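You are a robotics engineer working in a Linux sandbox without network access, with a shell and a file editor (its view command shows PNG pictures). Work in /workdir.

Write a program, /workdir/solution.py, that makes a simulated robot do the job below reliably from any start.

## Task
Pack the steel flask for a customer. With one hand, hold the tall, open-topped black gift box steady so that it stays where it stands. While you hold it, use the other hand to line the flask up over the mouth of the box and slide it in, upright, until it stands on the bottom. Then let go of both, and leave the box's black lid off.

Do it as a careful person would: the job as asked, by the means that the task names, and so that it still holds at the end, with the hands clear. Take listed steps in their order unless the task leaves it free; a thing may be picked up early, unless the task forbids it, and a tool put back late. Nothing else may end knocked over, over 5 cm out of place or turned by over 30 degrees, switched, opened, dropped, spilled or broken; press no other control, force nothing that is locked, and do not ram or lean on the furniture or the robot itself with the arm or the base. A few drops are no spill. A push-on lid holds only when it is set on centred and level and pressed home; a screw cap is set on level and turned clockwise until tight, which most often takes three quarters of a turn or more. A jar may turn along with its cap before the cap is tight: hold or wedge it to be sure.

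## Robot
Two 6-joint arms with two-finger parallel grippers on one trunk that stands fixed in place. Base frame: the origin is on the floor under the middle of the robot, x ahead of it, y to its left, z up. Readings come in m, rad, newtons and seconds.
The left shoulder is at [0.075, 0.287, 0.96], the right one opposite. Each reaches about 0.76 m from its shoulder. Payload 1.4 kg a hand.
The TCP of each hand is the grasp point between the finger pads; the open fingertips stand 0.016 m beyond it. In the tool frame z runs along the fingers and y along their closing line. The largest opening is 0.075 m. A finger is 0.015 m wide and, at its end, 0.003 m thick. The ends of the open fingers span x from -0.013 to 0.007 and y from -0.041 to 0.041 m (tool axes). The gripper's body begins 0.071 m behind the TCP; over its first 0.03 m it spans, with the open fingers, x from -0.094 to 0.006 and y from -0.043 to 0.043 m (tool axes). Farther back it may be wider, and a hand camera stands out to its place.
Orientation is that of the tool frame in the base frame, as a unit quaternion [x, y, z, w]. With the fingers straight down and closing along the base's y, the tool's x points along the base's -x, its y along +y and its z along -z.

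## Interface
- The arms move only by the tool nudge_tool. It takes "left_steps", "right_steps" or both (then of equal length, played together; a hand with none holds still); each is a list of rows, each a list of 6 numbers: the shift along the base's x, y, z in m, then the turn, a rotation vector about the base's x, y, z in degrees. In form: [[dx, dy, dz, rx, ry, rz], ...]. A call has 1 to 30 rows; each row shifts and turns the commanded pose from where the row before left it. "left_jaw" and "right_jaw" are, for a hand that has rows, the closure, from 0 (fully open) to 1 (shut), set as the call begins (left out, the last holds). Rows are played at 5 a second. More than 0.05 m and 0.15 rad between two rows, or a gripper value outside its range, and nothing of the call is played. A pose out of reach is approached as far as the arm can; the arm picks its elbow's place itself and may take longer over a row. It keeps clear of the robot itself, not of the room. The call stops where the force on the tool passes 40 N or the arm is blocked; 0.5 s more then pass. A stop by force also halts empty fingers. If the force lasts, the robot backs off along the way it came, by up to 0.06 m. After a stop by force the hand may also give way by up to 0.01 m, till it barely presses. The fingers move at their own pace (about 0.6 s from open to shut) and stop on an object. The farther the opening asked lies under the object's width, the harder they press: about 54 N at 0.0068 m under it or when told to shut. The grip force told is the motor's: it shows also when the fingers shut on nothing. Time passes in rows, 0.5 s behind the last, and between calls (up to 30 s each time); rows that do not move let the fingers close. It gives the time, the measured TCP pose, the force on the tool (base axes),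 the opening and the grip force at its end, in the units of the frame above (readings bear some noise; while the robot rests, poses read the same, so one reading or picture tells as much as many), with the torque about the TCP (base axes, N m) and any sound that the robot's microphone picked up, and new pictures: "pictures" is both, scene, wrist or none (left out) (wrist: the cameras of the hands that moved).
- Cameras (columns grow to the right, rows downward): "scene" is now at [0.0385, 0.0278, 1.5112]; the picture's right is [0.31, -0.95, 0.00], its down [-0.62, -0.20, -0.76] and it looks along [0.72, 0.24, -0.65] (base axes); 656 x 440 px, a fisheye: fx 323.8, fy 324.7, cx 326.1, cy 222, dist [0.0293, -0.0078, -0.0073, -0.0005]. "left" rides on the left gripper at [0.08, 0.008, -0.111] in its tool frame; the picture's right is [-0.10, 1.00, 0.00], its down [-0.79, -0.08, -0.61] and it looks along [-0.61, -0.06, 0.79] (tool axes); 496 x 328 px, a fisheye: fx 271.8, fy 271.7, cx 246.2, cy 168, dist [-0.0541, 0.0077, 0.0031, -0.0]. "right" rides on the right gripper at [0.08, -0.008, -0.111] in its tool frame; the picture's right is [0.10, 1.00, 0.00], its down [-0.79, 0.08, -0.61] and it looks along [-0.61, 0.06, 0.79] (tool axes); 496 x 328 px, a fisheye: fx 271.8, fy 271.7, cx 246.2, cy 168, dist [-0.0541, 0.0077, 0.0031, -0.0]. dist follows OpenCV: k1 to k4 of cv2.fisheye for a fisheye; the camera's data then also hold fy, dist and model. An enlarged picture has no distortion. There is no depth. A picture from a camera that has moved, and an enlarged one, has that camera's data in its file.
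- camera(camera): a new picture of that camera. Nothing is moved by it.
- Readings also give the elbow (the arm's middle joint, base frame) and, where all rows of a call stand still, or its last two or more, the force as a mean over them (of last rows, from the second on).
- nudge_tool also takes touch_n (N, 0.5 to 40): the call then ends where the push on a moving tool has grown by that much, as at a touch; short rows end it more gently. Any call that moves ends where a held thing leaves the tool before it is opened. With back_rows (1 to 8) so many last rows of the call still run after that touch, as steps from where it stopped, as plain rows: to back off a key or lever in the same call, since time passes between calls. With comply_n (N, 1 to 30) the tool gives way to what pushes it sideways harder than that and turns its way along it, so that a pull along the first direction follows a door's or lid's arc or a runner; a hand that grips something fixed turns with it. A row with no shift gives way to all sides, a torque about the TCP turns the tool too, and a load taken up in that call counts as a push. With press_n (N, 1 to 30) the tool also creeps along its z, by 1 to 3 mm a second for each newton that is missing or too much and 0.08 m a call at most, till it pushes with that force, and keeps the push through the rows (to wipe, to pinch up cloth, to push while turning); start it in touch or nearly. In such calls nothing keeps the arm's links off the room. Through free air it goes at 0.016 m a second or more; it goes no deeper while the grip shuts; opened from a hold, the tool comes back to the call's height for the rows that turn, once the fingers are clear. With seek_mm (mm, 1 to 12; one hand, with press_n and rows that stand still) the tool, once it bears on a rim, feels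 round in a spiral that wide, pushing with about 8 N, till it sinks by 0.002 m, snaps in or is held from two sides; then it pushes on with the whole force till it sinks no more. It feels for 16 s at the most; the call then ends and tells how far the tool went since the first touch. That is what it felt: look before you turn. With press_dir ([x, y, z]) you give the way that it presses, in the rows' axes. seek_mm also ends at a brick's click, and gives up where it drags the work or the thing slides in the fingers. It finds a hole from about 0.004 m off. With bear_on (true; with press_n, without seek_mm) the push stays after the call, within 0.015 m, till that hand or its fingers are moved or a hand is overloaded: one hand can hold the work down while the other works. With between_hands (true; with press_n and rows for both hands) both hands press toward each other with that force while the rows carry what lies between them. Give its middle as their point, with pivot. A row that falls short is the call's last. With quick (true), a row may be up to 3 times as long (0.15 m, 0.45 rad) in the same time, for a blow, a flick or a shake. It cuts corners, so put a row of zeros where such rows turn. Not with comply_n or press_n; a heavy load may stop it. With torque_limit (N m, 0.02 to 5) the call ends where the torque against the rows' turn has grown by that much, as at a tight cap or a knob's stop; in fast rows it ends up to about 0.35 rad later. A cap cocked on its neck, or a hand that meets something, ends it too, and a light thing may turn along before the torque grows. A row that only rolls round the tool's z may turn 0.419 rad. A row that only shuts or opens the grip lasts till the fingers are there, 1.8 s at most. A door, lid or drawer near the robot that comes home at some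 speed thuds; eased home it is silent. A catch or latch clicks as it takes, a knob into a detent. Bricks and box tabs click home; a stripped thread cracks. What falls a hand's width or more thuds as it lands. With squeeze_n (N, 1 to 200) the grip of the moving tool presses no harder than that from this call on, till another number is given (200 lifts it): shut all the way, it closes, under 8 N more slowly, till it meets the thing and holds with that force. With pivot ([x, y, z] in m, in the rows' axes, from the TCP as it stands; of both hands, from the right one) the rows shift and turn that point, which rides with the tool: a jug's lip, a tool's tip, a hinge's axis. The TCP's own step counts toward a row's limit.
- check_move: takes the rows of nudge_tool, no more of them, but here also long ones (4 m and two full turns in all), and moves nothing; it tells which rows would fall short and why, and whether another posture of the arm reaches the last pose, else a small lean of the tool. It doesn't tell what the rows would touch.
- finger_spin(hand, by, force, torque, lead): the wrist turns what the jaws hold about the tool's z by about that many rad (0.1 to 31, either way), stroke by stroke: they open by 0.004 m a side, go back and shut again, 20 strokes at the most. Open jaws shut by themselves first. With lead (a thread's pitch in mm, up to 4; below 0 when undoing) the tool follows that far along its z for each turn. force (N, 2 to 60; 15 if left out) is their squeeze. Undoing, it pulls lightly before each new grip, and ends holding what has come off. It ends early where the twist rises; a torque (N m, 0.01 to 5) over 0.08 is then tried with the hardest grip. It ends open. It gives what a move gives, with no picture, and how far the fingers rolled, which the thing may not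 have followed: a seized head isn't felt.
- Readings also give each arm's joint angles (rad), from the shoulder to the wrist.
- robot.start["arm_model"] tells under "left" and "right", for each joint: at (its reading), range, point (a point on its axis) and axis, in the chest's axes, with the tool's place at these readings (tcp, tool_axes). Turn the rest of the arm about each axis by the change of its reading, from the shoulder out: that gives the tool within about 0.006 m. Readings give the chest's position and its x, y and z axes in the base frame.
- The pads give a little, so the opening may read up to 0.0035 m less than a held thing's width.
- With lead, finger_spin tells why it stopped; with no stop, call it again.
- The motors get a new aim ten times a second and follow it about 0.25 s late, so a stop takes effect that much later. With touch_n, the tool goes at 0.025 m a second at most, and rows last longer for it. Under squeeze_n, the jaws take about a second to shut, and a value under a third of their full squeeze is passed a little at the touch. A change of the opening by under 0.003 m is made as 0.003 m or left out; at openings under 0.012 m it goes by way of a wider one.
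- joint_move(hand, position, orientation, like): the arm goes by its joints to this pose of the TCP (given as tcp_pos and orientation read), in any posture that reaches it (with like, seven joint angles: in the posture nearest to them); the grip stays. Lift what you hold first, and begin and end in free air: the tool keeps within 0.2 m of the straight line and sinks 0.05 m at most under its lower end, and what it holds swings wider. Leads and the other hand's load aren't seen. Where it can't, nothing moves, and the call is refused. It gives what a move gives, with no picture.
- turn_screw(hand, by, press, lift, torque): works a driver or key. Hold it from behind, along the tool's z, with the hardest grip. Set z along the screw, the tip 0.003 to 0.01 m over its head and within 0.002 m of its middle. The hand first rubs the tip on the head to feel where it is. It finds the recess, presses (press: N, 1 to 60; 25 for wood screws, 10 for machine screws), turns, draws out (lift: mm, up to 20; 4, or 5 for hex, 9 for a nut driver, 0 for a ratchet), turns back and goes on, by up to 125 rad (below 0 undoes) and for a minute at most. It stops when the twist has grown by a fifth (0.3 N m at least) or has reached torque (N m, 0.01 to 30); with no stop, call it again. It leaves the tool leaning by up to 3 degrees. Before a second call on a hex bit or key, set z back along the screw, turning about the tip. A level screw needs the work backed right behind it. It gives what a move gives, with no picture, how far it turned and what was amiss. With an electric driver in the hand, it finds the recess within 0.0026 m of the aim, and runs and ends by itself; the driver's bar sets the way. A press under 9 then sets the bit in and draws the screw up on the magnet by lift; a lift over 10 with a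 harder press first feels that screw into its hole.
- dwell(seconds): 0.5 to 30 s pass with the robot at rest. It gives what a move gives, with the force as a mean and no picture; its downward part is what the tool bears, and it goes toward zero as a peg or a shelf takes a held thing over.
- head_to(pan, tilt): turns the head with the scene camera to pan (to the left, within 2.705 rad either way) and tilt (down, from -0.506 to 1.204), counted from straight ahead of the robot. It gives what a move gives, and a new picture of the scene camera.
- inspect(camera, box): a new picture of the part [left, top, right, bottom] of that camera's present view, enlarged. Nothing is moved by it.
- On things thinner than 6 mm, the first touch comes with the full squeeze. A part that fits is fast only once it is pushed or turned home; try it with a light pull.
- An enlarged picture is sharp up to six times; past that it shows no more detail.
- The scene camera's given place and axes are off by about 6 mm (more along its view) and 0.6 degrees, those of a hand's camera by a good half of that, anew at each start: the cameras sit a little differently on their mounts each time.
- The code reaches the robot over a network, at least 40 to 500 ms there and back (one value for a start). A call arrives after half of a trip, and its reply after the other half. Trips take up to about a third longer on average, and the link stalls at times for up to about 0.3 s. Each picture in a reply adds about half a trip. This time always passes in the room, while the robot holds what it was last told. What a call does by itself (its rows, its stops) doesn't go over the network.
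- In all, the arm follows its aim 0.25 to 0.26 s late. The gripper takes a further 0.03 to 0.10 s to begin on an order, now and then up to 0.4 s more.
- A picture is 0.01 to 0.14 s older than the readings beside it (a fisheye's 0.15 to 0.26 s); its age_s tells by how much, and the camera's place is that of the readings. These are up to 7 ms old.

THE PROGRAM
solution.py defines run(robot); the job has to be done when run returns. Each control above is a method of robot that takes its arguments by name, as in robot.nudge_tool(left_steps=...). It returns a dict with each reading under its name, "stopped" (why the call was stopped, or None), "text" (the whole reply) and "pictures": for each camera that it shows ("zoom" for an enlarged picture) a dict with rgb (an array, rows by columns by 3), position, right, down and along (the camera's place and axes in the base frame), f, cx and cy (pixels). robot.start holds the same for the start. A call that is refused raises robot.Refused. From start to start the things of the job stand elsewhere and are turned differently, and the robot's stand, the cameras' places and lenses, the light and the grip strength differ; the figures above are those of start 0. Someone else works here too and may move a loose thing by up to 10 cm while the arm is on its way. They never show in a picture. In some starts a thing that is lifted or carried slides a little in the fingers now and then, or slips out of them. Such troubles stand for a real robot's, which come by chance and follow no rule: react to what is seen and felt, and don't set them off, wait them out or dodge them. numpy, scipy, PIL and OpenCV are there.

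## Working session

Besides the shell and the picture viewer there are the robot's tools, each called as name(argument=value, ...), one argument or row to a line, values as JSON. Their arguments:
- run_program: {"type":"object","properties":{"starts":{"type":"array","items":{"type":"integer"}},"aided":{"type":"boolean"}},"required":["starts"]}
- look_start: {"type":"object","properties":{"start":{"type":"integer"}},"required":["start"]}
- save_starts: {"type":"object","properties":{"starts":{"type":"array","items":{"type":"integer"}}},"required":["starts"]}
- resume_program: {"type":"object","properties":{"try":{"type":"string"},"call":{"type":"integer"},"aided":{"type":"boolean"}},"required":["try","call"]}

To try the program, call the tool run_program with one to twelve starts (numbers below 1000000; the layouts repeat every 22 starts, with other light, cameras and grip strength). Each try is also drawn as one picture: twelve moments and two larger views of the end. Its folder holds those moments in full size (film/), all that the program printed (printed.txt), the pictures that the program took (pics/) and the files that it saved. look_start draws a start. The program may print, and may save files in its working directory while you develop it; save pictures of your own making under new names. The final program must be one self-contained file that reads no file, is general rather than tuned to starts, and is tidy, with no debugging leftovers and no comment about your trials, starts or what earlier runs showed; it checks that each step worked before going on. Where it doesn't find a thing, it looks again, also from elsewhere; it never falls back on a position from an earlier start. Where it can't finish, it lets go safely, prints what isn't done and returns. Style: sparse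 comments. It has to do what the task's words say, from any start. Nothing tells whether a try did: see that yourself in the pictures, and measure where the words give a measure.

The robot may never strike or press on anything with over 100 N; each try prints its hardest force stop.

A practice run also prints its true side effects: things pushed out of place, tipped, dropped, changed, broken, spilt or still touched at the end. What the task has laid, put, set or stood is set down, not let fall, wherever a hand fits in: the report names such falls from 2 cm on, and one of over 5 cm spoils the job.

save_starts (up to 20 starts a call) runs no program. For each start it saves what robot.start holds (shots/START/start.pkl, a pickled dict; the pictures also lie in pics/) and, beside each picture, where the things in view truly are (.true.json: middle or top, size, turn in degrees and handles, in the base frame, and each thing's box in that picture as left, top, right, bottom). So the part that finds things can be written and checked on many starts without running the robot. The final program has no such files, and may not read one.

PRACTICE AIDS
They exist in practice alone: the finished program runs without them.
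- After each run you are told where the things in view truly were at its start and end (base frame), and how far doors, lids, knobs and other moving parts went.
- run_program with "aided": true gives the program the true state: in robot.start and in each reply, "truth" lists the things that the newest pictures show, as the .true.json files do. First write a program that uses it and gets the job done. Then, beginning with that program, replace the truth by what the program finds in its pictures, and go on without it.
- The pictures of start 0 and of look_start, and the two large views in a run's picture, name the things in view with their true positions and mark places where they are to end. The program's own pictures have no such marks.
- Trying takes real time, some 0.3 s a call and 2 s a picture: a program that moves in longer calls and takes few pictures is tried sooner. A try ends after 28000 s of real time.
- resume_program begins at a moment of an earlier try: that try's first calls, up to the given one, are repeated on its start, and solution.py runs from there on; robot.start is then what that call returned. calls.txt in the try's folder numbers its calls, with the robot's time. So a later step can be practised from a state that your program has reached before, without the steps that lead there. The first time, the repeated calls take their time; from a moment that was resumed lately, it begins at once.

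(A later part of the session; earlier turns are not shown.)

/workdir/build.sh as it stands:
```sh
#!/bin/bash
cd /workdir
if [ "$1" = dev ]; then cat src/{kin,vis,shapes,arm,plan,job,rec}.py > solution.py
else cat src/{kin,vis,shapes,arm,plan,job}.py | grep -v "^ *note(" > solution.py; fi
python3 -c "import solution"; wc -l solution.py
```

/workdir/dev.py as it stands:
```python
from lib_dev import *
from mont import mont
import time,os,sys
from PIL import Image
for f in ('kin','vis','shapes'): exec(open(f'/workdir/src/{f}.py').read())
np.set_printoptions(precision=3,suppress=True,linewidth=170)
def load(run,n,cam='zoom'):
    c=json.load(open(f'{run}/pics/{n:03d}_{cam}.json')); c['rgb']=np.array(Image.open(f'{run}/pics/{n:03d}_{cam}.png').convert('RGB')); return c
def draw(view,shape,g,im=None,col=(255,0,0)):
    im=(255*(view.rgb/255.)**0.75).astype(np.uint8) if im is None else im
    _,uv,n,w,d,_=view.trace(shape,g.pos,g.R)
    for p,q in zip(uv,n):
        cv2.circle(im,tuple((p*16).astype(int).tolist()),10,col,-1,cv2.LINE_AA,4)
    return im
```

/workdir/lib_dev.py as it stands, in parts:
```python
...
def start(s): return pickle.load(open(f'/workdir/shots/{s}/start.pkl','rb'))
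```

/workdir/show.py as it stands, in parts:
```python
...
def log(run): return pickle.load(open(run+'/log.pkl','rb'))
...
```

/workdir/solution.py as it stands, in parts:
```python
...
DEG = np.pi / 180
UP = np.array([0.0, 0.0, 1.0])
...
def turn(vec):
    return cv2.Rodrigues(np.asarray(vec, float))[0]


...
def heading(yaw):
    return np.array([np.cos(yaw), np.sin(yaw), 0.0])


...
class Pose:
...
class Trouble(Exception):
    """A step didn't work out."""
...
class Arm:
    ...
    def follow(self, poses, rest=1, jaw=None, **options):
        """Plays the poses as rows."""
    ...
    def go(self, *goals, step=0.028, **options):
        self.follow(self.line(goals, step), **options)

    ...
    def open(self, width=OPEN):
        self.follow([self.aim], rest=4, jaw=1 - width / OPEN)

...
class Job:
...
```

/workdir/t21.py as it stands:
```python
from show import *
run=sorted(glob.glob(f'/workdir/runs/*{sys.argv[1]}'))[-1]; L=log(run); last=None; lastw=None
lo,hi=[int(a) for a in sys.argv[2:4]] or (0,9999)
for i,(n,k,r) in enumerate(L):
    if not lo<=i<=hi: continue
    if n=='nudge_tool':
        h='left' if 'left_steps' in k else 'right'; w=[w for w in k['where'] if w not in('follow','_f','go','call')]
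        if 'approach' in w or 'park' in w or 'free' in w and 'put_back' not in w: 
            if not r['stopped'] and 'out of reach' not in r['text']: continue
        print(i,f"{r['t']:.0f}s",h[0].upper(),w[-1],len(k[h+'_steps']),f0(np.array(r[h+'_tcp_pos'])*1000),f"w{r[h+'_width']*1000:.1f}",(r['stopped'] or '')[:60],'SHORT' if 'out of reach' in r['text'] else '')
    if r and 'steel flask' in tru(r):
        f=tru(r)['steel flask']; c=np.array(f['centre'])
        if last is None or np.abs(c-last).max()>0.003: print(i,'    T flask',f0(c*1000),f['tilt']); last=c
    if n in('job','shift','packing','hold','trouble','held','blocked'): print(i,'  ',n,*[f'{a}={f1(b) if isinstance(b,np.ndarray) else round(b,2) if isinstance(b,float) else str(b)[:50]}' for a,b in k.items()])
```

run_program(
  starts=[230,252],
  aided=true,
)

```text
start 230: the program ran to its end; ended at 324 s after 170 calls; force stops 0; side effects: none; picture: runs/015_start230/film.png
truly, at the start (base frame, m): tall gift box middle [0.405, -0.056, 0.885], turned -40.0 degrees; steel flask middle [0.421, 0.213, 0.89], turned 69.0 degrees; black box lid middle [0.555, -0.271, 0.819], turned -88.0 degrees; souvenir stamp middle [0.652, 0.068, 0.836], turned -78.0 degrees; writing board middle [0.658, 0.188, 0.798], turned -92.0 degrees; ink pad lid middle [0.659, -0.042, 0.813], turned to -0.0 degrees (shut 0.0, open 120.0); ink pad middle [0.662, -0.042, 0.803], turned -88.0 degrees; pen box middle [0.484, 0.482, 0.815], turned -88.0 degrees; glass pen middle [0.484, 0.482, 0.827], turned -88.0 degrees; pen box lid middle [0.484, 0.482, 0.808], turned -88.0 degrees; writing board middle [0.657, 0.333, 0.798], turned -85.0 degrees
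truly, at the end (base frame, m): tall gift box middle [0.408, -0.052, 0.885], turned -39.0 degrees; steel flask middle [0.414, -0.052, 0.892], turned 57.0 degrees; glass pen middle [0.484, 0.482, 0.827], turned -88.0 degrees; pen box middle [0.484, 0.482, 0.815], turned -88.0 degrees; ink bottle cap middle [0.67, 0.514, 0.944], turned -78.0 degrees; glass pen middle [0.486, 0.528, 0.827], turned -88.0 degrees; price card middle [0.662, 0.607, 0.999], turned -91.0 degrees; pen box lid middle [0.484, 0.482, 0.808], turned -88.0 degrees; pen box middle [0.484, 0.528, 0.815], turned -88.0 degrees; card holder middle [0.664, 0.607, 0.99], turned -91.0 degrees; ink bottle cap middle [0.659, 0.574, 0.944], turned -60.0 degrees; glass pen middle [0.483, 0.573, 0.827], turned -88.0 degrees; pen box lid middle [0.484, 0.528, 0.808], turned -88.0 degrees; nib guard middle [0.559, 0.531, 0.829], turned -88.0 degrees; price card middle [0.601, 0.597, 0.882], turned -88.0 degrees; pen box middle [0.485, 0.573, 0.815], turned -88.0 degrees
truly, parts that move: ink pad lid turns from 0 (shut) to 120 (open) degrees: -0 at the start, -0 to -0 on the way, -0 at the end; parcel scale tare button slides from 0 (shut) to 2 (open) mm: -0 at the start, -0 to -0 on the way, -0 at the end; bath start key slides from 0 (shut) to 3 (open) mm: -0 at the start, -0 to -0 on the way, -0 at the end
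Trouble: stopped in row 4 (right hand): the held thing left the tool; the commanded pose is now the measured one
Trouble: stopped in row 4 (right hand): the held thing left the tool; the commanded pose is now the measured one
The flask stands in the box.

start 252: the program ran to its end; ended at 235 s after 118 calls; force stops 0; side effects: none; picture: runs/015_start252/film.png
truly, at the start (base frame, m): tall gift box middle [0.405, -0.056, 0.895], turned -40.0 degrees; steel flask middle [0.421, 0.213, 0.9], turned 69.0 degrees; tall gift box inside top [0.405, -0.056, 0.809], turned -40.0 degrees; black box lid middle [0.555, -0.271, 0.829], turned -88.0 degrees; souvenir stamp middle [0.652, 0.068, 0.846], turned -78.0 degrees; parcel scale tare button middle [0.64, -0.438, 0.827], slid to -0.0 (shut 0.0, open 0.002); writing board middle [0.658, 0.188, 0.808], turned -92.0 degrees; pen box middle [0.484, 0.482, 0.825], turned -88.0 degrees; glass pen middle [0.484, 0.482, 0.837], turned -88.0 degrees; pen box lid middle [0.484, 0.482, 0.818], turned -88.0 degrees; ink pad lid middle [0.659, -0.042, 0.823], turned to -0.0 degrees (shut 0.0, open 120.0); ink pad middle [0.662, -0.042, 0.813], turned -88.0 degrees; writing board middle [0.657, 0.333, 0.808], turned -85.0 degrees
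truly, at the end (base frame, m): tall gift box middle [0.404, -0.054, 0.895], turned -40.0 degrees; steel flask middle [0.41, -0.057, 0.902], turned 53.0 degrees; glass pen middle [0.484, 0.482, 0.837], turned -88.0 degrees; pen box middle [0.484, 0.482, 0.825], turned -88.0 degrees; glass pen middle [0.486, 0.528, 0.837], turned -88.0 degrees; ink bottle cap middle [0.67, 0.514, 0.954], turned -78.0 degrees; price card middle [0.662, 0.607, 1.009], turned -91.0 degrees; pen box lid middle [0.484, 0.482, 0.818], turned -88.0 degrees; pen box middle [0.484, 0.528, 0.825], turned -88.0 degrees; card holder middle [0.664, 0.607, 1.0], turned -91.0 degrees; ink bottle cap middle [0.659, 0.574, 0.954], turned -60.0 degrees; glass pen middle [0.483, 0.573, 0.837], turned -88.0 degrees; pen box lid middle [0.484, 0.528, 0.818], turned -88.0 degrees; nib guard middle [0.559, 0.531, 0.839], turned -88.0 degrees; pen box middle [0.485, 0.573, 0.825], turned -88.0 degrees; price card middle [0.601, 0.597, 0.892], turned -88.0 degrees
truly, parts that move: parcel scale tare button slides from 0 (shut) to 2 (open) mm: -0 at the start, -0 to -0 on the way, -0 at the end; ink pad lid turns from 0 (shut) to 120 (open) degrees: -0 at the start, -0 to -0 on the way, -0 at the end; bath start key slides from 0 (shut) to 3 (open) mm: -0 at the start, -0 to -0 on the way, -0 at the end
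The flask stands in the box.
```

```bash
cd /workdir; for r in 230; do echo == $r; python3 t21.py 015_start$r | grep -v "line_up\|sink_to" | cut -c1-130 | awk '/held top/{k=$3$4$5; if(k==l) next; l=k} {print}' | head -52; done
```

```text
== 230
0     T flask [421 213 890] 0
16    job cost=7.94 arm=left
18    shift cost=0.56 arm=right grip=[0.0 0.0 -15.0] place=[400.0 -228.0 980.2] axis=[0.0 0.0 1.0]
40 56s R grip 9 [428 213 967] w46.2  
44 59s R take_weight 7 [427 211 974] w46.2  
44     T flask [418 209 896] 2
48    held top=[-14.7 0.3 -3.4] axis=[0.1 -14.2] same=0.65 new=0.65
49 61s R travel 30 [428 214 1044] w0.0 stopped in row 4 (right hand): the held thing left the tool; 
49     T flask [420 209 891] 0
50    trouble what=Trouble text=('stopped in row 4 (right hand): the held thing le
68    job cost=7.93 arm=left
70    shift cost=0.56 arm=right grip=[0.0 0.0 -15.0] place=[400.0 -228.0 980.2] axis=[0.0 0.0 1.0]
94 111s R grip 9 [428 210 967] w46.2  
98 114s R take_weight 7 [426 208 976] w46.2  
98     T flask [418 205 898] 1
102    held top=[-14.6 0.2 -4.2] axis=[-0.6 -14.2] same=0.7 new=0.7
103 116s R travel 30 [428 211 1040] w0.0 stopped in row 4 (right hand): the held thing left the tool; 
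103     T flask [418 203 891] 0
104    trouble what=Trouble text=('stopped in row 4 (right hand): the held thing le
122    job cost=7.92 arm=left
124    shift cost=0.56 arm=right grip=[0.0 0.0 -15.0] place=[400.0 -228.0 980.2] axis=[0.0 0.0 1.0]
144 164s R grip 9 [425 204 967] w46.0  
148 166s R take_weight 7 [424 201 975] w46.0  
148     T flask [415 199 897] 2
152    held top=[-14.1 0.5 -3.5] axis=[0.3 -14.1] same=0.67 new=0.67
153 174s R travel 30 [462 38 1180] w46.0  
153     T flask [459 44 1105] 4
154 180s R travel 30 [396 -228 1108] w46.0  
154     T flask [390 -227 1032] 1
155 183s R travel 10 [394 -229 1026] w46.0  
155     T flask [386 -229 950] 1
159 185s R settle 4 [407 -225 992] w46.0  
159     T flask [400 -226 916] 0
161 188s R set_down 10 [406 -225 966] w46.0  
161     T flask [399 -226 891] 0
163 190s R open 5 [406 -225 965] w52.0  
182    job cost=1.07 arm=right
183    hold skew=0.0 pitch=16.0 depth=0.03
214 236s L grip 9 [376 -43 967] w63.0  
220    packing cost=1.07 bearing=34.99 yaw=30.0 pitch=15.0 lean=0.0 swing=0.0
243 255s R grip 9 [405 -223 963] w46.0  
247 258s R take_weight 7 [402 -224 995] w46.0  
247     T flask [397 -225 922] 1
251    held top=[-14.7 0.5 -4.2] axis=[0.3 -14.2] same=0.75 new=0.75
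252 263s R carry 20 [383 -151 1164] w46.0  
252     T flask [377 -155 1085] 1
256    held top=[-8.9 0.4 -2.9] axis=[0.2 -14.2] same=0.28 new=0.67
262 267s R carry 11 [414 -50 1165] w46.0  
262     T flask [408 -55 1086] 1
275     T flask [408 -51 1088] 1
277     T flask [407 -52 1078] 1
279     T flask [406 -52 1071] 2
```

```bash
cd /workdir && cat > src/h_drop.py <<'E'

_carry = Job.carry
def _drop(self):
    if getattr(self, 'dropped', False): return _carry(self)
    self.dropped = True
    rng = np.random.default_rng(int(abs(self.rig.robot.start['pictures']['scene']['f']) * 1e3))
    arm = self.packer; a = rng.uniform(0, 2 * np.pi)
    arm.go(Pose(arm.aim.pos + UP * 0.03, turn(heading(a) * 11 * DEG) @ arm.aim.R), step=0.01)
    arm.open(); arm.follow([arm.aim], rest=10)
    raise Trouble('harness drop')
Job.carry = _drop
E
./build.sh dev && cat src/h_drop.py >> solution.py
```

```text
1467 solution.py
```

run_program(
  starts=[222,223,229,233,234,236],
  aided=true,
)

```text
start 222: the program ran to its end; ended at 206 s after 124 calls; force stops 0; side effects: none; picture: runs/016_start222/film.png
truly, at the start (base frame, m): tall gift box middle [0.408, -0.16, 0.881], turned 70.0 degrees; steel flask middle [0.382, 0.002, 0.886], turned -180.0 degrees; tall gift box inside top [0.408, -0.16, 0.794], turned 70.0 degrees; black box lid middle [0.503, -0.231, 0.814], turned -90.0 degrees; souvenir stamp middle [0.613, 0.104, 0.832], turned -80.0 degrees; ink pad lid middle [0.615, -0.006, 0.808], turned to -0.0 degrees (shut 0.0, open 120.0); ink pad middle [0.618, -0.006, 0.799], turned -90.0 degrees; writing board middle [0.623, 0.224, 0.794], turned -94.0 degrees
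truly, at the end (base frame, m): tall gift box middle [0.407, -0.16, 0.881], turned 69.0 degrees; steel flask middle [0.412, -0.157, 0.888], turned 172.0 degrees; ink bottle cap middle [0.648, 0.549, 0.939], turned -80.0 degrees; glass pen middle [0.461, 0.525, 0.822], turned -90.0 degrees; price card middle [0.643, 0.643, 0.994], turned -93.0 degrees; pen box middle [0.461, 0.525, 0.81], turned -90.0 degrees; card holder middle [0.645, 0.643, 0.985], turned -93.0 degrees; ink bottle cap middle [0.639, 0.61, 0.939], turned -62.0 degrees; glass pen middle [0.465, 0.57, 0.822], turned -90.0 degrees; pen box lid middle [0.461, 0.525, 0.803], turned -90.0 degrees; ink bottle middle [0.648, 0.549, 0.909], turned -80.0 degrees; pen box middle [0.463, 0.57, 0.81], turned -90.0 degrees; pen box lid middle [0.463, 0.57, 0.803], turned -90.0 degrees; glass pen middle [0.464, 0.615, 0.822], turned -90.0 degrees; black box lid middle [0.503, -0.231, 0.814], turned -90.0 degrees; price card middle [0.582, 0.636, 0.877], turned -90.0 degrees
truly, parts that move: ink pad lid turns from 0 (shut) to 120 (open) degrees: -0 at the start, -0 to -0 on the way, -0 at the end; parcel scale tare button slides from 0 (shut) to 2 (open) mm: -0 at the start, -0 to -0 on the way, -0 at the end; print key slides from 0 (shut) to 3 (open) mm: -0 at the start, -0 to -0 on the way, -0 at the end; printer power switch slides from 0 (shut) to 10 (open) mm: 0 at the start, 0 to 0 on the way, 0 at the end; bath start key slides from 0 (shut) to 3 (open) mm: -0 at the start, -0 to -0 on the way, -0 at the end; bath timer dial turns from 0 (shut) to 180 (open) degrees: 0 at the start, 0 to 0 on the way, 0 at the end
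Trouble: harness drop
The flask stands in the box.

start 223: the program ran to its end; ended at 363 s after 197 calls; force stops 0; side effects: none; picture: runs/016_start223/film.png
truly, at the start (base frame, m): tall gift box middle [0.5, -0.054, 0.894], turned -18.0 degrees; steel flask middle [0.452, 0.195, 0.899], turned 144.0 degrees; tall gift box inside top [0.5, -0.054, 0.807], turned -18.0 degrees; souvenir stamp middle [0.684, 0.172, 0.845], turned -77.0 degrees; ink pad lid middle [0.693, 0.062, 0.821], turned to -0.0 degrees (shut 0.0, open 120.0); ink pad middle [0.696, 0.062, 0.812], turned -87.0 degrees; black box lid middle [0.594, -0.169, 0.827], turned -87.0 degrees
truly, at the end (base frame, m): tall gift box middle [0.499, -0.054, 0.894], turned -18.0 degrees; steel flask middle [0.509, -0.055, 0.901], turned 2.0 degrees; glass pen middle [0.508, 0.583, 0.835], turned -87.0 degrees; pen box middle [0.508, 0.583, 0.823], turned -87.0 degrees; pen box lid middle [0.508, 0.583, 0.816], turned -87.0 degrees; glass pen middle [0.509, 0.629, 0.835], turned -87.0 degrees; pen box middle [0.507, 0.629, 0.823], turned -87.0 degrees; ink bottle cap middle [0.694, 0.618, 0.952], turned -77.0 degrees; pen box lid middle [0.507, 0.629, 0.816], turned -87.0 degrees; nib guard middle [0.582, 0.633, 0.837], turned -87.0 degrees; glass pen middle [0.505, 0.674, 0.835], turned -87.0 degrees; ink bottle middle [0.694, 0.618, 0.922], turned -77.0 degrees; ink bottle cap middle [0.681, 0.679, 0.952], turned -59.0 degrees; price card middle [0.683, 0.712, 1.007], turned -90.0 degrees; pen box middle [0.507, 0.674, 0.823], turned -87.0 degrees; card holder middle [0.685, 0.712, 0.998], turned -90.0 degrees
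truly, parts that move: ink pad lid turns from 0 (shut) to 120 (open) degrees: -0 at the start, -0 to -0 on the way, -0 at the end; parcel scale tare button slides from 0 (shut) to 2 (open) mm: -0 at the start, -0 to -0 on the way, -0 at the end; printer power switch slides from 0 (shut) to 10 (open) mm: 0 at the start, 0 to 0 on the way, 0 at the end; bath start key slides from 0 (shut) to 3 (open) mm: -0 at the start, -0 to -0 on the way, -0 at the end; print key slides from 0 (shut) to 3 (open) mm: -0 at the start, -0 to -0 on the way, -0 at the end; bath timer dial turns from 0 (shut) to 180 (open) degrees: 0 at the start, 0 to 0 on the way, 0 at the end; bath lid turns from 0 (shut) to 105 (open) degrees: -0 at the start, -0 to -0 on the way, -0 at the end; second stock unit drawer slides from 0 (shut) to 515 (open) mm: 0 at the start, 0 to 0 on the way, 0 at the end
Trouble: harness drop
The flask stands in the box.

start 229: the program ran to its end; ended at 579 s after 267 calls; force stops 0; side effects: flask on the floor; picture: runs/016_start229/film.png
truly, at the start (base frame, m): tall gift box middle [0.422, -0.143, 0.883], turned -120.0 degrees; steel flask middle [0.453, 0.191, 0.888], turned -25.0 degrees; tall gift box inside top [0.422, -0.143, 0.796], turned -120.0 degrees; parcel scale tare button middle [0.575, -0.425, 0.814], slid to -0.0 (shut 0.0, open 0.002); black box lid middle [0.507, -0.25, 0.816], turned -94.0 degrees; souvenir stamp middle [0.639, 0.077, 0.834], turned -84.0 degrees; ink pad lid middle [0.634, -0.033, 0.81], turned to -0.0 degrees (shut 0.0, open 120.0); ink pad middle [0.637, -0.033, 0.801], turned -94.0 degrees
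truly, at the end (base frame, m): tall gift box middle [0.422, -0.143, 0.883], turned -120.0 degrees; steel flask middle [0.373, 0.055, 0.019], turned -42.0 degrees; glass pen middle [0.516, 0.507, 0.824], turned -94.0 degrees; pen box middle [0.516, 0.507, 0.812], turned -94.0 degrees; glass pen middle [0.522, 0.552, 0.824], turned -94.0 degrees; pen box lid middle [0.516, 0.507, 0.805], turned -94.0 degrees; black box lid middle [0.507, -0.25, 0.816], turned -94.0 degrees; ink bottle cap middle [0.704, 0.518, 0.941], turned -84.0 degrees; pen box middle [0.52, 0.552, 0.812], turned -94.0 degrees; price card middle [0.705, 0.612, 0.996], turned -97.0 degrees; pen box lid middle [0.52, 0.552, 0.805], turned -94.0 degrees; glass pen middle [0.524, 0.597, 0.824], turned -94.0 degrees; card holder middle [0.707, 0.612, 0.987], turned -97.0 degrees; ink bottle cap middle [0.699, 0.58, 0.941], turned -66.0 degrees; nib guard middle [0.595, 0.547, 0.826], turned -94.0 degrees; pen box middle [0.526, 0.597, 0.812], turned -94.0 degrees
truly, parts that move: parcel scale tare button slides from 0 (shut) to 2 (open) mm: -0 at the start, -0 to -0 on the way, -0 at the end; ink pad lid turns from 0 (shut) to 120 (open) degrees: -0 at the start, -0 to -0 on the way, -0 at the end; printer power switch slides from 0 (shut) to 10 (open) mm: 0 at the start, 0 to 0 on the way, 0 at the end; print key slides from 0 (shut) to 3 (open) mm: -0 at the start, -0 to -0 on the way, -0 at the end; bath timer dial turns from 0 (shut) to 180 (open) degrees: 0 at the start, 0 to 0 on the way, 0 at the end; bath start key slides from 0 (shut) to 3 (open) mm: -0 at the start, -0 to -0 on the way, -0 at the end; bath lid turns from 0 (shut) to 105 (open) degrees: -0 at the start, -0 to -0 on the way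, -0 at the end; second stock unit drawer slides from 0 (shut) to 515 (open) mm: 0 at the start, 0 to 0 on the way, 0 at the end
Trouble: harness drop
Trouble: stopped in row 4 (left hand): the held thing left the tool; the commanded pose is now the measured one
Trouble: stopped in row 8 (left hand): the held thing left the tool; the commanded pose is now the measured one
Trouble: a place is out of the right arm's reach
Trouble: stopped in row 15 (left hand): the held thing left the tool; the commanded pose is now the measured one
Not done: the flask isn't packed.

start 233: the program ran to its end; ended at 202 s after 128 calls; force stops 0; side effects: none; picture: runs/016_start233/film.png
truly, at the start (base frame, m): tall gift box middle [0.494, -0.066, 0.897], turned 64.0 degrees; steel flask middle [0.335, 0.12, 0.902], turned 36.0 degrees; black box lid middle [0.508, -0.255, 0.831], turned -90.0 degrees; souvenir stamp middle [0.62, 0.079, 0.848], turned -80.0 degrees; writing board middle [0.631, 0.199, 0.81], turned -94.0 degrees; ink pad lid middle [0.622, -0.031, 0.825], turned to -0.0 degrees (shut 0.0, open 120.0); ink pad middle [0.625, -0.031, 0.815], turned -90.0 degrees; writing board middle [0.638, 0.344, 0.81], turned -87.0 degrees; pen box middle [0.472, 0.501, 0.827], turned -90.0 degrees; glass pen middle [0.472, 0.501, 0.838], turned -90.0 degrees; parcel scale tare button middle [0.585, -0.426, 0.828], slid to -0.0 (shut 0.0, open 0.002); pen box lid middle [0.472, 0.501, 0.82], turned -90.0 degrees
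truly, at the end (base frame, m): tall gift box middle [0.493, -0.065, 0.897], turned 64.0 degrees; steel flask middle [0.495, -0.063, 0.904], turned 34.0 degrees; glass pen middle [0.472, 0.501, 0.838], turned -90.0 degrees; ink bottle cap middle [0.659, 0.524, 0.956], turned -80.0 degrees; pen box middle [0.472, 0.501, 0.827], turned -90.0 degrees; glass pen middle [0.476, 0.547, 0.838], turned -90.0 degrees; price card middle [0.655, 0.618, 1.011], turned -93.0 degrees; pen box lid middle [0.472, 0.501, 0.82], turned -90.0 degrees; ink bottle cap middle [0.651, 0.585, 0.956], turned -62.0 degrees; card holder middle [0.657, 0.618, 1.002], turned -93.0 degrees; pen box middle [0.474, 0.547, 0.827], turned -90.0 degrees; pen box lid middle [0.474, 0.547, 0.82], turned -90.0 degrees; glass pen middle [0.475, 0.592, 0.838], turned -90.0 degrees; nib guard middle [0.549, 0.546, 0.841], turned -90.0 degrees; ink bottle middle [0.659, 0.524, 0.926], turned -80.0 degrees; price card middle [0.594, 0.611, 0.894], turned -90.0 degrees
truly, parts that move: ink pad lid turns from 0 (shut) to 120 (open) degrees: -0 at the start, -0 to -0 on the way, -0 at the end; parcel scale tare button slides from 0 (shut) to 2 (open) mm: -0 at the start, -0 to -0 on the way, -0 at the end; printer power switch slides from 0 (shut) to 10 (open) mm: 0 at the start, 0 to 0 on the way, 0 at the end; print key slides from 0 (shut) to 3 (open) mm: -0 at the start, -0 to -0 on the way, -0 at the end; bath timer dial turns from 0 (shut) to 180 (open) degrees: 0 at the start, 0 to 0 on the way, 0 at the end; printer lid turns from 0 (shut) to 105 (open) degrees: -0 at the start, -0 to -0 on the way, -0 at the end; bath lid turns from 0 (shut) to 105 (open) degrees: -0 at the start, -0 to -0 on the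 way, -0 at the end; bath start key slides from 0 (shut) to 3 (open) mm: -0 at the start, -0 to -0 on the way, -0 at the end
Trouble: harness drop
The flask stands in the box.

start 234: the program ran to its end; ended at 280 s after 155 calls; force stops 0; side effects: none; picture: runs/016_start234/film.png
truly, at the start (base frame, m): tall gift box middle [0.421, -0.071, 0.887], turned -124.0 degrees; steel flask middle [0.386, 0.156, 0.892], turned 4.0 degrees; tall gift box inside top [0.421, -0.071, 0.801], turned -124.0 degrees; black box lid middle [0.5, -0.278, 0.821], turned -92.0 degrees; souvenir stamp middle [0.622, 0.052, 0.838], turned -82.0 degrees; ink pad lid middle [0.62, -0.058, 0.814], turned to -0.0 degrees (shut 0.0, open 120.0); ink pad middle [0.623, -0.058, 0.805], turned -92.0 degrees; writing board middle [0.636, 0.172, 0.8], turned -96.0 degrees; pen box middle [0.485, 0.479, 0.816], turned -92.0 degrees; glass pen middle [0.485, 0.479, 0.828], turned -92.0 degrees; pen box lid middle [0.485, 0.479, 0.81], turned -92.0 degrees; writing board middle [0.646, 0.317, 0.8], turned -89.0 degrees; coin middle [0.705, -0.146, 0.8], turned -92.0 degrees
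truly, at the end (base frame, m): tall gift box middle [0.421, -0.071, 0.887], turned -124.0 degrees; steel flask middle [0.423, -0.073, 0.894], turned -20.0 degrees; glass pen middle [0.485, 0.479, 0.828], turned -92.0 degrees; price card middle [0.671, 0.59, 1.001], turned -95.0 degrees; ink bottle cap middle [0.672, 0.496, 0.945], turned -82.0 degrees; pen box middle [0.485, 0.479, 0.816], turned -92.0 degrees; glass pen middle [0.49, 0.524, 0.828], turned -92.0 degrees; card holder middle [0.673, 0.59, 0.991], turned -95.0 degrees; ink bottle cap middle [0.666, 0.557, 0.945], turned -64.0 degrees; pen box lid middle [0.485, 0.479, 0.81], turned -92.0 degrees; pen box middle [0.488, 0.524, 0.816], turned -92.0 degrees; glass pen middle [0.49, 0.569, 0.828], turned -92.0 degrees; pen box lid middle [0.488, 0.524, 0.81], turned -92.0 degrees; price card middle [0.609, 0.585, 0.884], turned -92.0 degrees; ink bottle middle [0.672, 0.496, 0.916], turned -82.0 degrees; pen box middle [0.492, 0.569, 0.816], turned -92.0 degrees
truly, parts that move: ink pad lid turns from 0 (shut) to 120 (open) degrees: -0 at the start, -0 to -0 on the way, -0 at the end; parcel scale tare button slides from 0 (shut) to 2 (open) mm: -0 at the start, -0 to -0 on the way, -0 at the end; printer power switch slides from 0 (shut) to 10 (open) mm: 0 at the start, 0 to 0 on the way, 0 at the end; bath timer dial turns from 0 (shut) to 180 (open) degrees: 0 at the start, 0 to 0 on the way, 0 at the end; bath start key slides from 0 (shut) to 3 (open) mm: -0 at the start, -0 to -0 on the way, -0 at the end; print key slides from 0 (shut) to 3 (open) mm: -0 at the start, -0 to -0 on the way, -0 at the end
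Trouble: harness drop
Trouble: stopped in row 7 (left hand): the held thing left the tool; the commanded pose is now the measured one
The flask stands in the box.

start 236: the program ran to its end; ended at 275 s after 182 calls; force stops 0; side effects: none; picture: runs/016_start236/film.png
truly, at the start (base frame, m): tall gift box middle [0.46, -0.183, 0.887], turned 51.0 degrees; steel flask middle [0.371, 0.136, 0.892], turned 75.0 degrees; tall gift box inside top [0.46, -0.183, 0.801], turned 51.0 degrees; black box lid middle [0.582, -0.23, 0.82], turned -86.0 degrees; souvenir stamp middle [0.668, 0.112, 0.838], turned -76.0 degrees
truly, at the end (base frame, m): tall gift box middle [0.461, -0.184, 0.887], turned 51.0 degrees; steel flask middle [0.467, -0.177, 0.894], turned 55.0 degrees; glass pen middle [0.487, 0.521, 0.828], turned -86.0 degrees; pen box middle [0.487, 0.521, 0.816], turned -86.0 degrees; ink bottle cap middle [0.672, 0.558, 0.945], turned -76.0 degrees; glass pen middle [0.488, 0.567, 0.828], turned -86.0 degrees; pen box lid middle [0.487, 0.521, 0.809], turned -86.0 degrees; price card middle [0.661, 0.652, 1.0], turned -89.0 degrees; pen box middle [0.486, 0.566, 0.816], turned -86.0 degrees; ink bottle cap middle [0.659, 0.618, 0.945], turned -58.0 degrees; pen box lid middle [0.486, 0.566, 0.809], turned -86.0 degrees; glass pen middle [0.483, 0.611, 0.828], turned -86.0 degrees; nib guard middle [0.56, 0.572, 0.83], turned -86.0 degrees; ink bottle middle [0.672, 0.558, 0.915], turned -76.0 degrees; pen box middle [0.486, 0.612, 0.816], turned -86.0 degrees; price card middle [0.6, 0.64, 0.883], turned -86.0 degrees
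truly, parts that move: parcel scale tare button slides from 0 (shut) to 2 (open) mm: -0 at the start, -0 to -0 on the way, -0 at the end; ink pad lid turns from 0 (shut) to 120 (open) degrees: -0 at the start, -0 to -0 on the way, -0 at the end; print key slides from 0 (shut) to 3 (open) mm: -0 at the start, -0 to -0 on the way, -0 at the end; printer power switch slides from 0 (shut) to 10 (open) mm: 0 at the start, 0 to 0 on the way, 0 at the end
Trouble: stopped in row 6 (left hand): the held thing left the tool; the commanded pose is now the measured one
Trouble: harness drop
The flask stands in the box.
```

```bash
cd /workdir && cat > st.sh <<'E'
#!/bin/bash
# compact story
python3 /workdir/t21.py "$@" | grep -v "line_up\|sink_to" | cut -c1-118 | awk '/held top/{k=$3$4$5; if(k==l) next; l=k} {print}'
E
chmod +x st.sh; ./st.sh 016_start229 | head -70; echo; ./st.sh 016_start234 | head -30;  ./st.sh 016_start236 | head -12
```

```text
0     T flask [453 191 888] 0
16    job cost=1.07 arm=left
17    hold skew=0.0 pitch=16.0 depth=0.03
42 49s R grip 9 [408 -164 940] w63.2  
48    packing cost=1.06 bearing=-50.7 yaw=0.0 pitch=15.0 lean=0.0 swing=0.0
69 65s L grip 9 [457 191 962] w46.3  
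73 67s L take_weight 7 [453 191 989] w46.3  
73     T flask [448 192 914] 1
77    held top=[-13.8 0.0 -2.8] axis=[-0.3 -14.0] same=0.68 new=0.68
78 69s L _drop 5 [456 190 1022] w46.3  
78     T flask [457 177 948] 10
80 71s L open 5 [459 189 1032] w75.1  
80     T flask [525 62 819] 91
82 74s L _drop 11 [459 189 1032] w75.1  
84    trouble what=Trouble text=('harness drop',)
111    job cost=inf arm=left
113    shift cost=8.03 arm=left grip=[-6.0 0.0 -65.0] place=[419.9 408.2 823.5] axis=[-0.1 1.0 0.0]
131 136s L grip 9 [542 36 822] w47.9  
135 138s L take_weight 7 [536 39 843] w47.9  
135     T flask [520 65 839] 91
139    held top=[-58.6 0.2 32.5] axis=[0.1 24.0] same=0.53 new=0.53
140 140s L travel 30 [537 40 917] w0.0 stopped in row 4 (left hand): the held thing left the tool;  
140     T flask [531 58 819] 91
141    trouble what=Trouble text=('stopped in row 4 (left hand): the held thing lef
167    job cost=inf arm=left
169    shift cost=8.01 arm=left grip=[-6.0 0.0 -65.0] place=[419.9 408.2 823.5] axis=[-0.1 1.0 0.0]
193 198s L grip 9 [547 30 824] w47.5  
197 201s L take_weight 7 [541 33 845] w47.5  
197     T flask [525 61 840] 91
201    held top=[-56.3 -0.1 33.0] axis=[-0.2 24.2] same=0.52 new=0.54
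202 208s L travel 30 [502 129 1037] w47.5  
202     T flask [470 135 1033] 90
203 214s L travel 30 [458 264 1045] w47.5  
203     T flask [439 235 1043] 93
204 221s L travel 30 [426 343 924] w47.5  
204     T flask [430 311 919] 86
205 222s L travel 4 [427 343 901] w47.5  
205     T flask [432 311 895] 86
209 224s L settle 5 [421 348 850] w47.5  
209     T flask [427 315 845] 88
211 226s L set_down 8 [421 348 828] w47.5  
211     T flask [427 315 823] 88
213 228s L open 5 [420 348 826] w54.5  
213     T flask [427 314 819] 91
239    job cost=inf arm=left
241    shift cost=0.5 arm=left grip=[-6.0 0.0 -65.0] place=[400.0 28.0 983.6] axis=[0.0 0.0 1.0]
261 287s L grip 9 [423 338 825] w47.5  
265 289s L take_weight 7 [416 337 856] w47.5  
265     T flask [420 312 849] 91
269    held top=[-64.9 0.1 -11.9] axis=[0.1 -15.8] same=0.56 new=0.56
270 296s L travel 30 [427 258 1068] w47.5  
270     T flask [420 235 1057] 74
271 303s L travel 30 [412 74 1136] w47.5  
271     T flask [409 67 1113] 12
272 309s L travel 27 [390 34 979] w47.5  
272     T flask [390 29 955] 1
276 310s L settle 4 [394 32 942] w47.5  
276     T flask [394 26 917] 0
278 313s L set_down 10 [389 34 912] w47.5  
278     T flask [390 29 888] 0
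280 315s L open 5 [389 34 912] w53.6  
300    job cost=0.61 arm=left
301    hold skew=0.0 pitch=16.0 depth=0.03
324 356s R grip 9 [407 -164 942] w63.2  
330    packing cost=0.6 bearing=-50.7 yaw=0.0 pitch=15.0 lean=0.0 swing=0.0
355 374s L grip 9 [395 32 960] w46.3  
359 377s L take_weight 7 [393 33 987] w46.3  
359     T flask [388 32 915] 0
363    held top=[-17.0 0.0 -3.3] axis=[0.2 -14.9] same=0.73 new=0.74
364 380s L carry 23 [398 30 1112] w0.0 stopped in row 8 (left hand): the held thing left the tool;  

0     T flask [386 156 892] 0
16    job cost=0.81 arm=left
17    hold skew=0.0 pitch=16.0 depth=0.03
36 47s R grip 9 [415 -94 935] w63.2  
42    packing cost=0.8 bearing=-45.78 yaw=0.0 pitch=15.0 lean=0.0 swing=0.0
65 66s L grip 9 [391 153 972] w46.2  
69 69s L take_weight 7 [387 156 1000] w46.2  
69     T flask [382 158 920] 0
73    held top=[-12.3 -0.3 -4.2] axis=[-0.2 -13.8] same=0.66 new=0.65
74 71s L _drop 5 [391 154 1033] w46.2  
74     T flask [392 142 954] 11
76 73s L open 5 [392 153 1046] w75.1  
76     T flask [400 129 893] 2
78 76s L _drop 11 [392 153 1046] w75.1  
80    trouble what=Trouble text=('harness drop',)
101    job cost=0.71 arm=left
102    hold skew=0.0 pitch=16.0 depth=0.03
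121 125s R grip 9 [413 -94 932] w63.2  
127    packing cost=0.7 bearing=-45.77 yaw=0.0 pitch=15.0 lean=0.0 swing=0.0
146 142s L grip 9 [404 125 970] w46.2  
146     T flask [401 126 892] 1
150 145s L take_weight 7 [404 125 1013] w0.0 stopped in row 7 (left hand): the held thing left the tool;  
150     T flask [398 128 892] 0
151    trouble what=Trouble text=('stopped in row 7 (left hand): the held thing lef
175    job cost=0.71 arm=left
176    hold skew=0.0 pitch=16.0 depth=0.03
195 195s R grip 9 [414 -93 934] w63.2  
201    packing cost=0.71 bearing=-45.79 yaw=0.0 pitch=15.0 lean=0.0 swing=0.0
224 214s L grip 9 [401 128 969] w46.2  
228 217s L take_weight 7 [400 128 999] w46.2  
0     T flask [371 136 892] 0
16    job cost=1.32 arm=left
17    hold skew=0.0 pitch=16.0 depth=0.03
40 47s R grip 9 [443 -204 944] w63.2  
46    packing cost=1.26 bearing=-50.08 yaw=0.0 pitch=15.0 lean=0.0 swing=0.0
75 67s L grip 9 [364 130 990] w46.0  
79 69s L take_weight 6 [362 131 1027] w0.0 stopped in row 6 (left hand): the held thing left the tool;  
80    trouble what=Trouble text=('stopped in row 6 (left hand): the held thing lef
105    job cost=1.33 arm=left
106    hold skew=0.0 pitch=16.0 depth=0.03
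129 119s R grip 9 [442 -203 945] w63.2  
135    packing cost=1.26 bearing=-50.08 yaw=0.0 pitch=15.0 lean=0.0 swing=0.0
```

```bash
cd /workdir && ./st.sh 016_start229 364 | head -60; python3 show.py 016_start229 n 364 | grep packed
```

```text
381    packed at=[-16.0 1.8 11.8] box=0.719 cap=0.189
402    packed at=[-15.9 1.8 11.8] box=0.719 cap=0.187
471    packed at=[-15.8 1.8 11.8] box=0.722 cap=0.185
526    packed at=[-15.8 1.8 11.8] box=0.722 cap=0.18Traceback (most recent call last):
  File "/workdir/t21.py", line 3, in <module>
    lo,hi=[int(a) for a in sys.argv[2:4]] or (0,9999)
    ^^^^^
ValueError: not enough values to unpack (expected 2, got 1)
```

```bash
cd /workdir && ./st.sh 016_start229 364 999 | head -60
```

```text
364 380s L carry 23 [398 30 1112] w0.0 stopped in row 8 (left hand): the held thing left the tool;  
364     T flask [507 -35 819] 91
365    trouble what=Trouble text=('stopped in row 8 (left hand): the held thing lef
378     T flask [509 -32 819] 91
395    job cost=inf arm=left
397    shift cost=7.75 arm=right grip=[-6.0 0.0 -65.0] place=[368.9 -417.0 823.7] axis=[0.0 -1.0 0.0]
398    trouble what=Trouble text=("a place is out of the right arm's reach",)
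416    job cost=inf arm=left
418    shift cost=7.58 arm=left grip=[-6.0 0.0 -100.0] place=[480.9 279.4 823.7] axis=[0.2 1.0 0.0]
436 464s L grip 9 [504 -28 822] w48.4  
440 466s L take_weight 7 [497 -23 843] w48.4  
440     T flask [501 -28 838] 91
444    held top=[-88.8 -0.1 45.1] axis=[0.0 24.0] same=0.45 new=0.45
445 473s L travel 30 [467 40 1036] w48.4  
445     T flask [471 34 1033] 89
446 479s L travel 30 [475 138 1041] w48.4  
446     T flask [477 138 1039] 93
447 485s L travel 26 [461 180 902] w48.4  
447     T flask [462 181 898] 89
451 487s L settle 5 [453 187 851] w48.2  
451     T flask [454 185 844] 91
453 488s L settle 2 [451 188 851] w48.2  
455 489s L settle 2 [452 187 853] w48.2  
457 492s L set_down 9 [452 187 829] w48.2  
457     T flask [453 185 822] 92
459 493s L open 5 [452 186 829] w54.2  
459     T flask [453 184 819] 91
485    job cost=inf arm=left
487    shift cost=0.5 arm=left grip=[-6.0 0.0 -65.0] place=[400.0 28.0 983.7] axis=[0.0 0.0 1.0]
505 551s L grip 9 [456 210 823] w47.5  
509 554s L take_weight 7 [450 210 853] w47.5  
509     T flask [445 183 848] 91
513    held top=[-64.1 0.3 -13.5] axis=[0.3 -15.7] same=0.51 new=0.58
514 561s L travel 30 [438 159 1067] w47.5  
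514     T flask [426 134 1050] 66
515 567s L travel 30 [407 54 1136] w47.5  
515     T flask [407 43 1107] 12
516 571s L travel 27 [392 34 1101] w0.0 stopped in row 15 (left hand): the held thing left the tool; 
516     T flask [308 73 823] 96
517    trouble what=Trouble text=('stopped in row 15 (left hand): the held thing le
523     T flask [373 55 19] 91
```

```bash
cd /workdir && cat > t24.py <<'E'
from show import *
for run in sorted(glob.glob('/workdir/runs/'+sys.argv[1])):
    if not os.path.exists(run+'/log.pkl'): continue
    L=log(run); out=[]; cur=None
    for i,(n,k,r) in enumerate(L):
        if n=='nudge_tool':
            h='left' if 'left_steps' in k else 'right'; w=k['where']
            if 'grip' in w and 'take_flask' in w: cur=dict(t=r['t'],F=r[h+'_grasp_force'],h=h,ev=[],top=None); out.append(cur)
            elif cur and r['stopped'] and 'left the tool' in r['stopped']: cur['ev'].append(f"LOST {[a for a in w if a not in('follow','_f','go','call')][-1]} {r['t']-cur['t']:.0f}s")
            if r: t=r['t']
        if n=='held' and cur:
            top=np.linalg.norm(k['top'])*-np.sign(k['top'][0]); ref=cur['top'] if cur['top'] is not None else 15 if top<30 else top
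            if ref-top>4: cur['ev'].append(f"slide {ref-top:.0f} {t-cur['t']:.0f}s")
            cur['top']=top
    print(run[14:],' | '.join(f"F{c['F']:.0f} "+','.join(c['ev']) for c in out))
E
python3 t24.py '0[01][0-9]_*' | grep -v '^00[0-6]' | paste - - | cut -c1-260
```

```text
Traceback (most recent call last):
  File "/workdir/t24.py", line 7, in <module>
    h='left' if 'left_steps' in k else 'right'; w=k['where']
                                                  ~^^^^^^^^^
KeyError: 'where'
```

```bash
cd /workdir && (python3 t24.py '009_*'; python3 t24.py '01[1-9]_*') | paste - - | cut -c1-300
```

```text
009_start10 F59 	009_start11 F52 
009_start14 F57 	009_start15 F55 
009_start2 F52 	009_start7 F56  | F57 
009_start8 F50 	009_start9 F60 slide 5 6s
011_start110 F54 	011_start113 F59 
011_start116 F51 	011_start117 F57 LOST carry 6s
011_start122 F58 	011_start123 F55 
011_start126 F52 	011_start127 F52 
011_start128 F55 	011_start129 F58 
011_start130 F52 	011_start131 F60 
012_start117 	012_start122 
013_start117 F57 slide 23 4s	013_start122 F58 LOST take_weight 3s | F58 slide 11 12s,LOST put_back 35s | F58  | F58 LOST travel 21s | F58 LOST carry 5s | F58 
014_start220 F53 LOST take_weight 3s | F54 slide 17 3s | F54 	014_start221 F50 
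014_start222 F52 	014_start223 F59 
014_start224 F55 	014_start225 F58 LOST carry 6s | F58 
014_start226 F51 	014_start228 F50 
014_start229 F60 slide 6 14s	014_start230 F59 
014_start231 F52 	015_start230 F59 LOST travel 5s | F58 LOST travel 5s | F59  | F58 slide 6 8s
015_start252 F59  | F58 	016_start222 F52  | F52 
016_start223 F60  | F58  | F59  | F58 	016_start229 F60  | F60 LOST travel 4s | F60  | F60  | F60 LOST carry 5s | F60  | F60 LOST travel 20s
016_start233 F55  | F55 	016_start234 F56  | F56 LOST take_weight 3s | F56 
016_start236 F52 LOST take_weight 2s | F52  | F52 	
```

```bash
cd /workdir && cat > t25.py <<'E'
from show import *
n_=0
for run in sorted(glob.glob('/workdir/runs/'+sys.argv[1])):
    if not os.path.exists(run+'/log.pkl'): continue
    L=log(run); first={}; told=set(); gripped=False; n_+=1
    for i,(n,k,r) in enumerate(L):
        if n=='nudge_tool' and 'grip' in k['where'] and 'take_flask' in k['where']: gripped=True
        if r:
            for t in r.get('truth') or []:
                a=t['name']
                if a not in('steel flask','tall gift box','black box lid','souvenir stamp','ink pad') or a=='steel flask' and gripped: continue
                d=np.linalg.norm(np.array(t['centre'])-first.setdefault(a,t['centre']))
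                if d>0.006 and a not in told: told.add(a); print(run[14:],i,a,round(d*1000),k.get('where',[''])[-3:])
print(n_)
E
python3 t25.py '01[1-9]_*'
```

```text
013_start122 667 tall gift box 6 ['go', '_f', 'follow']
35
```

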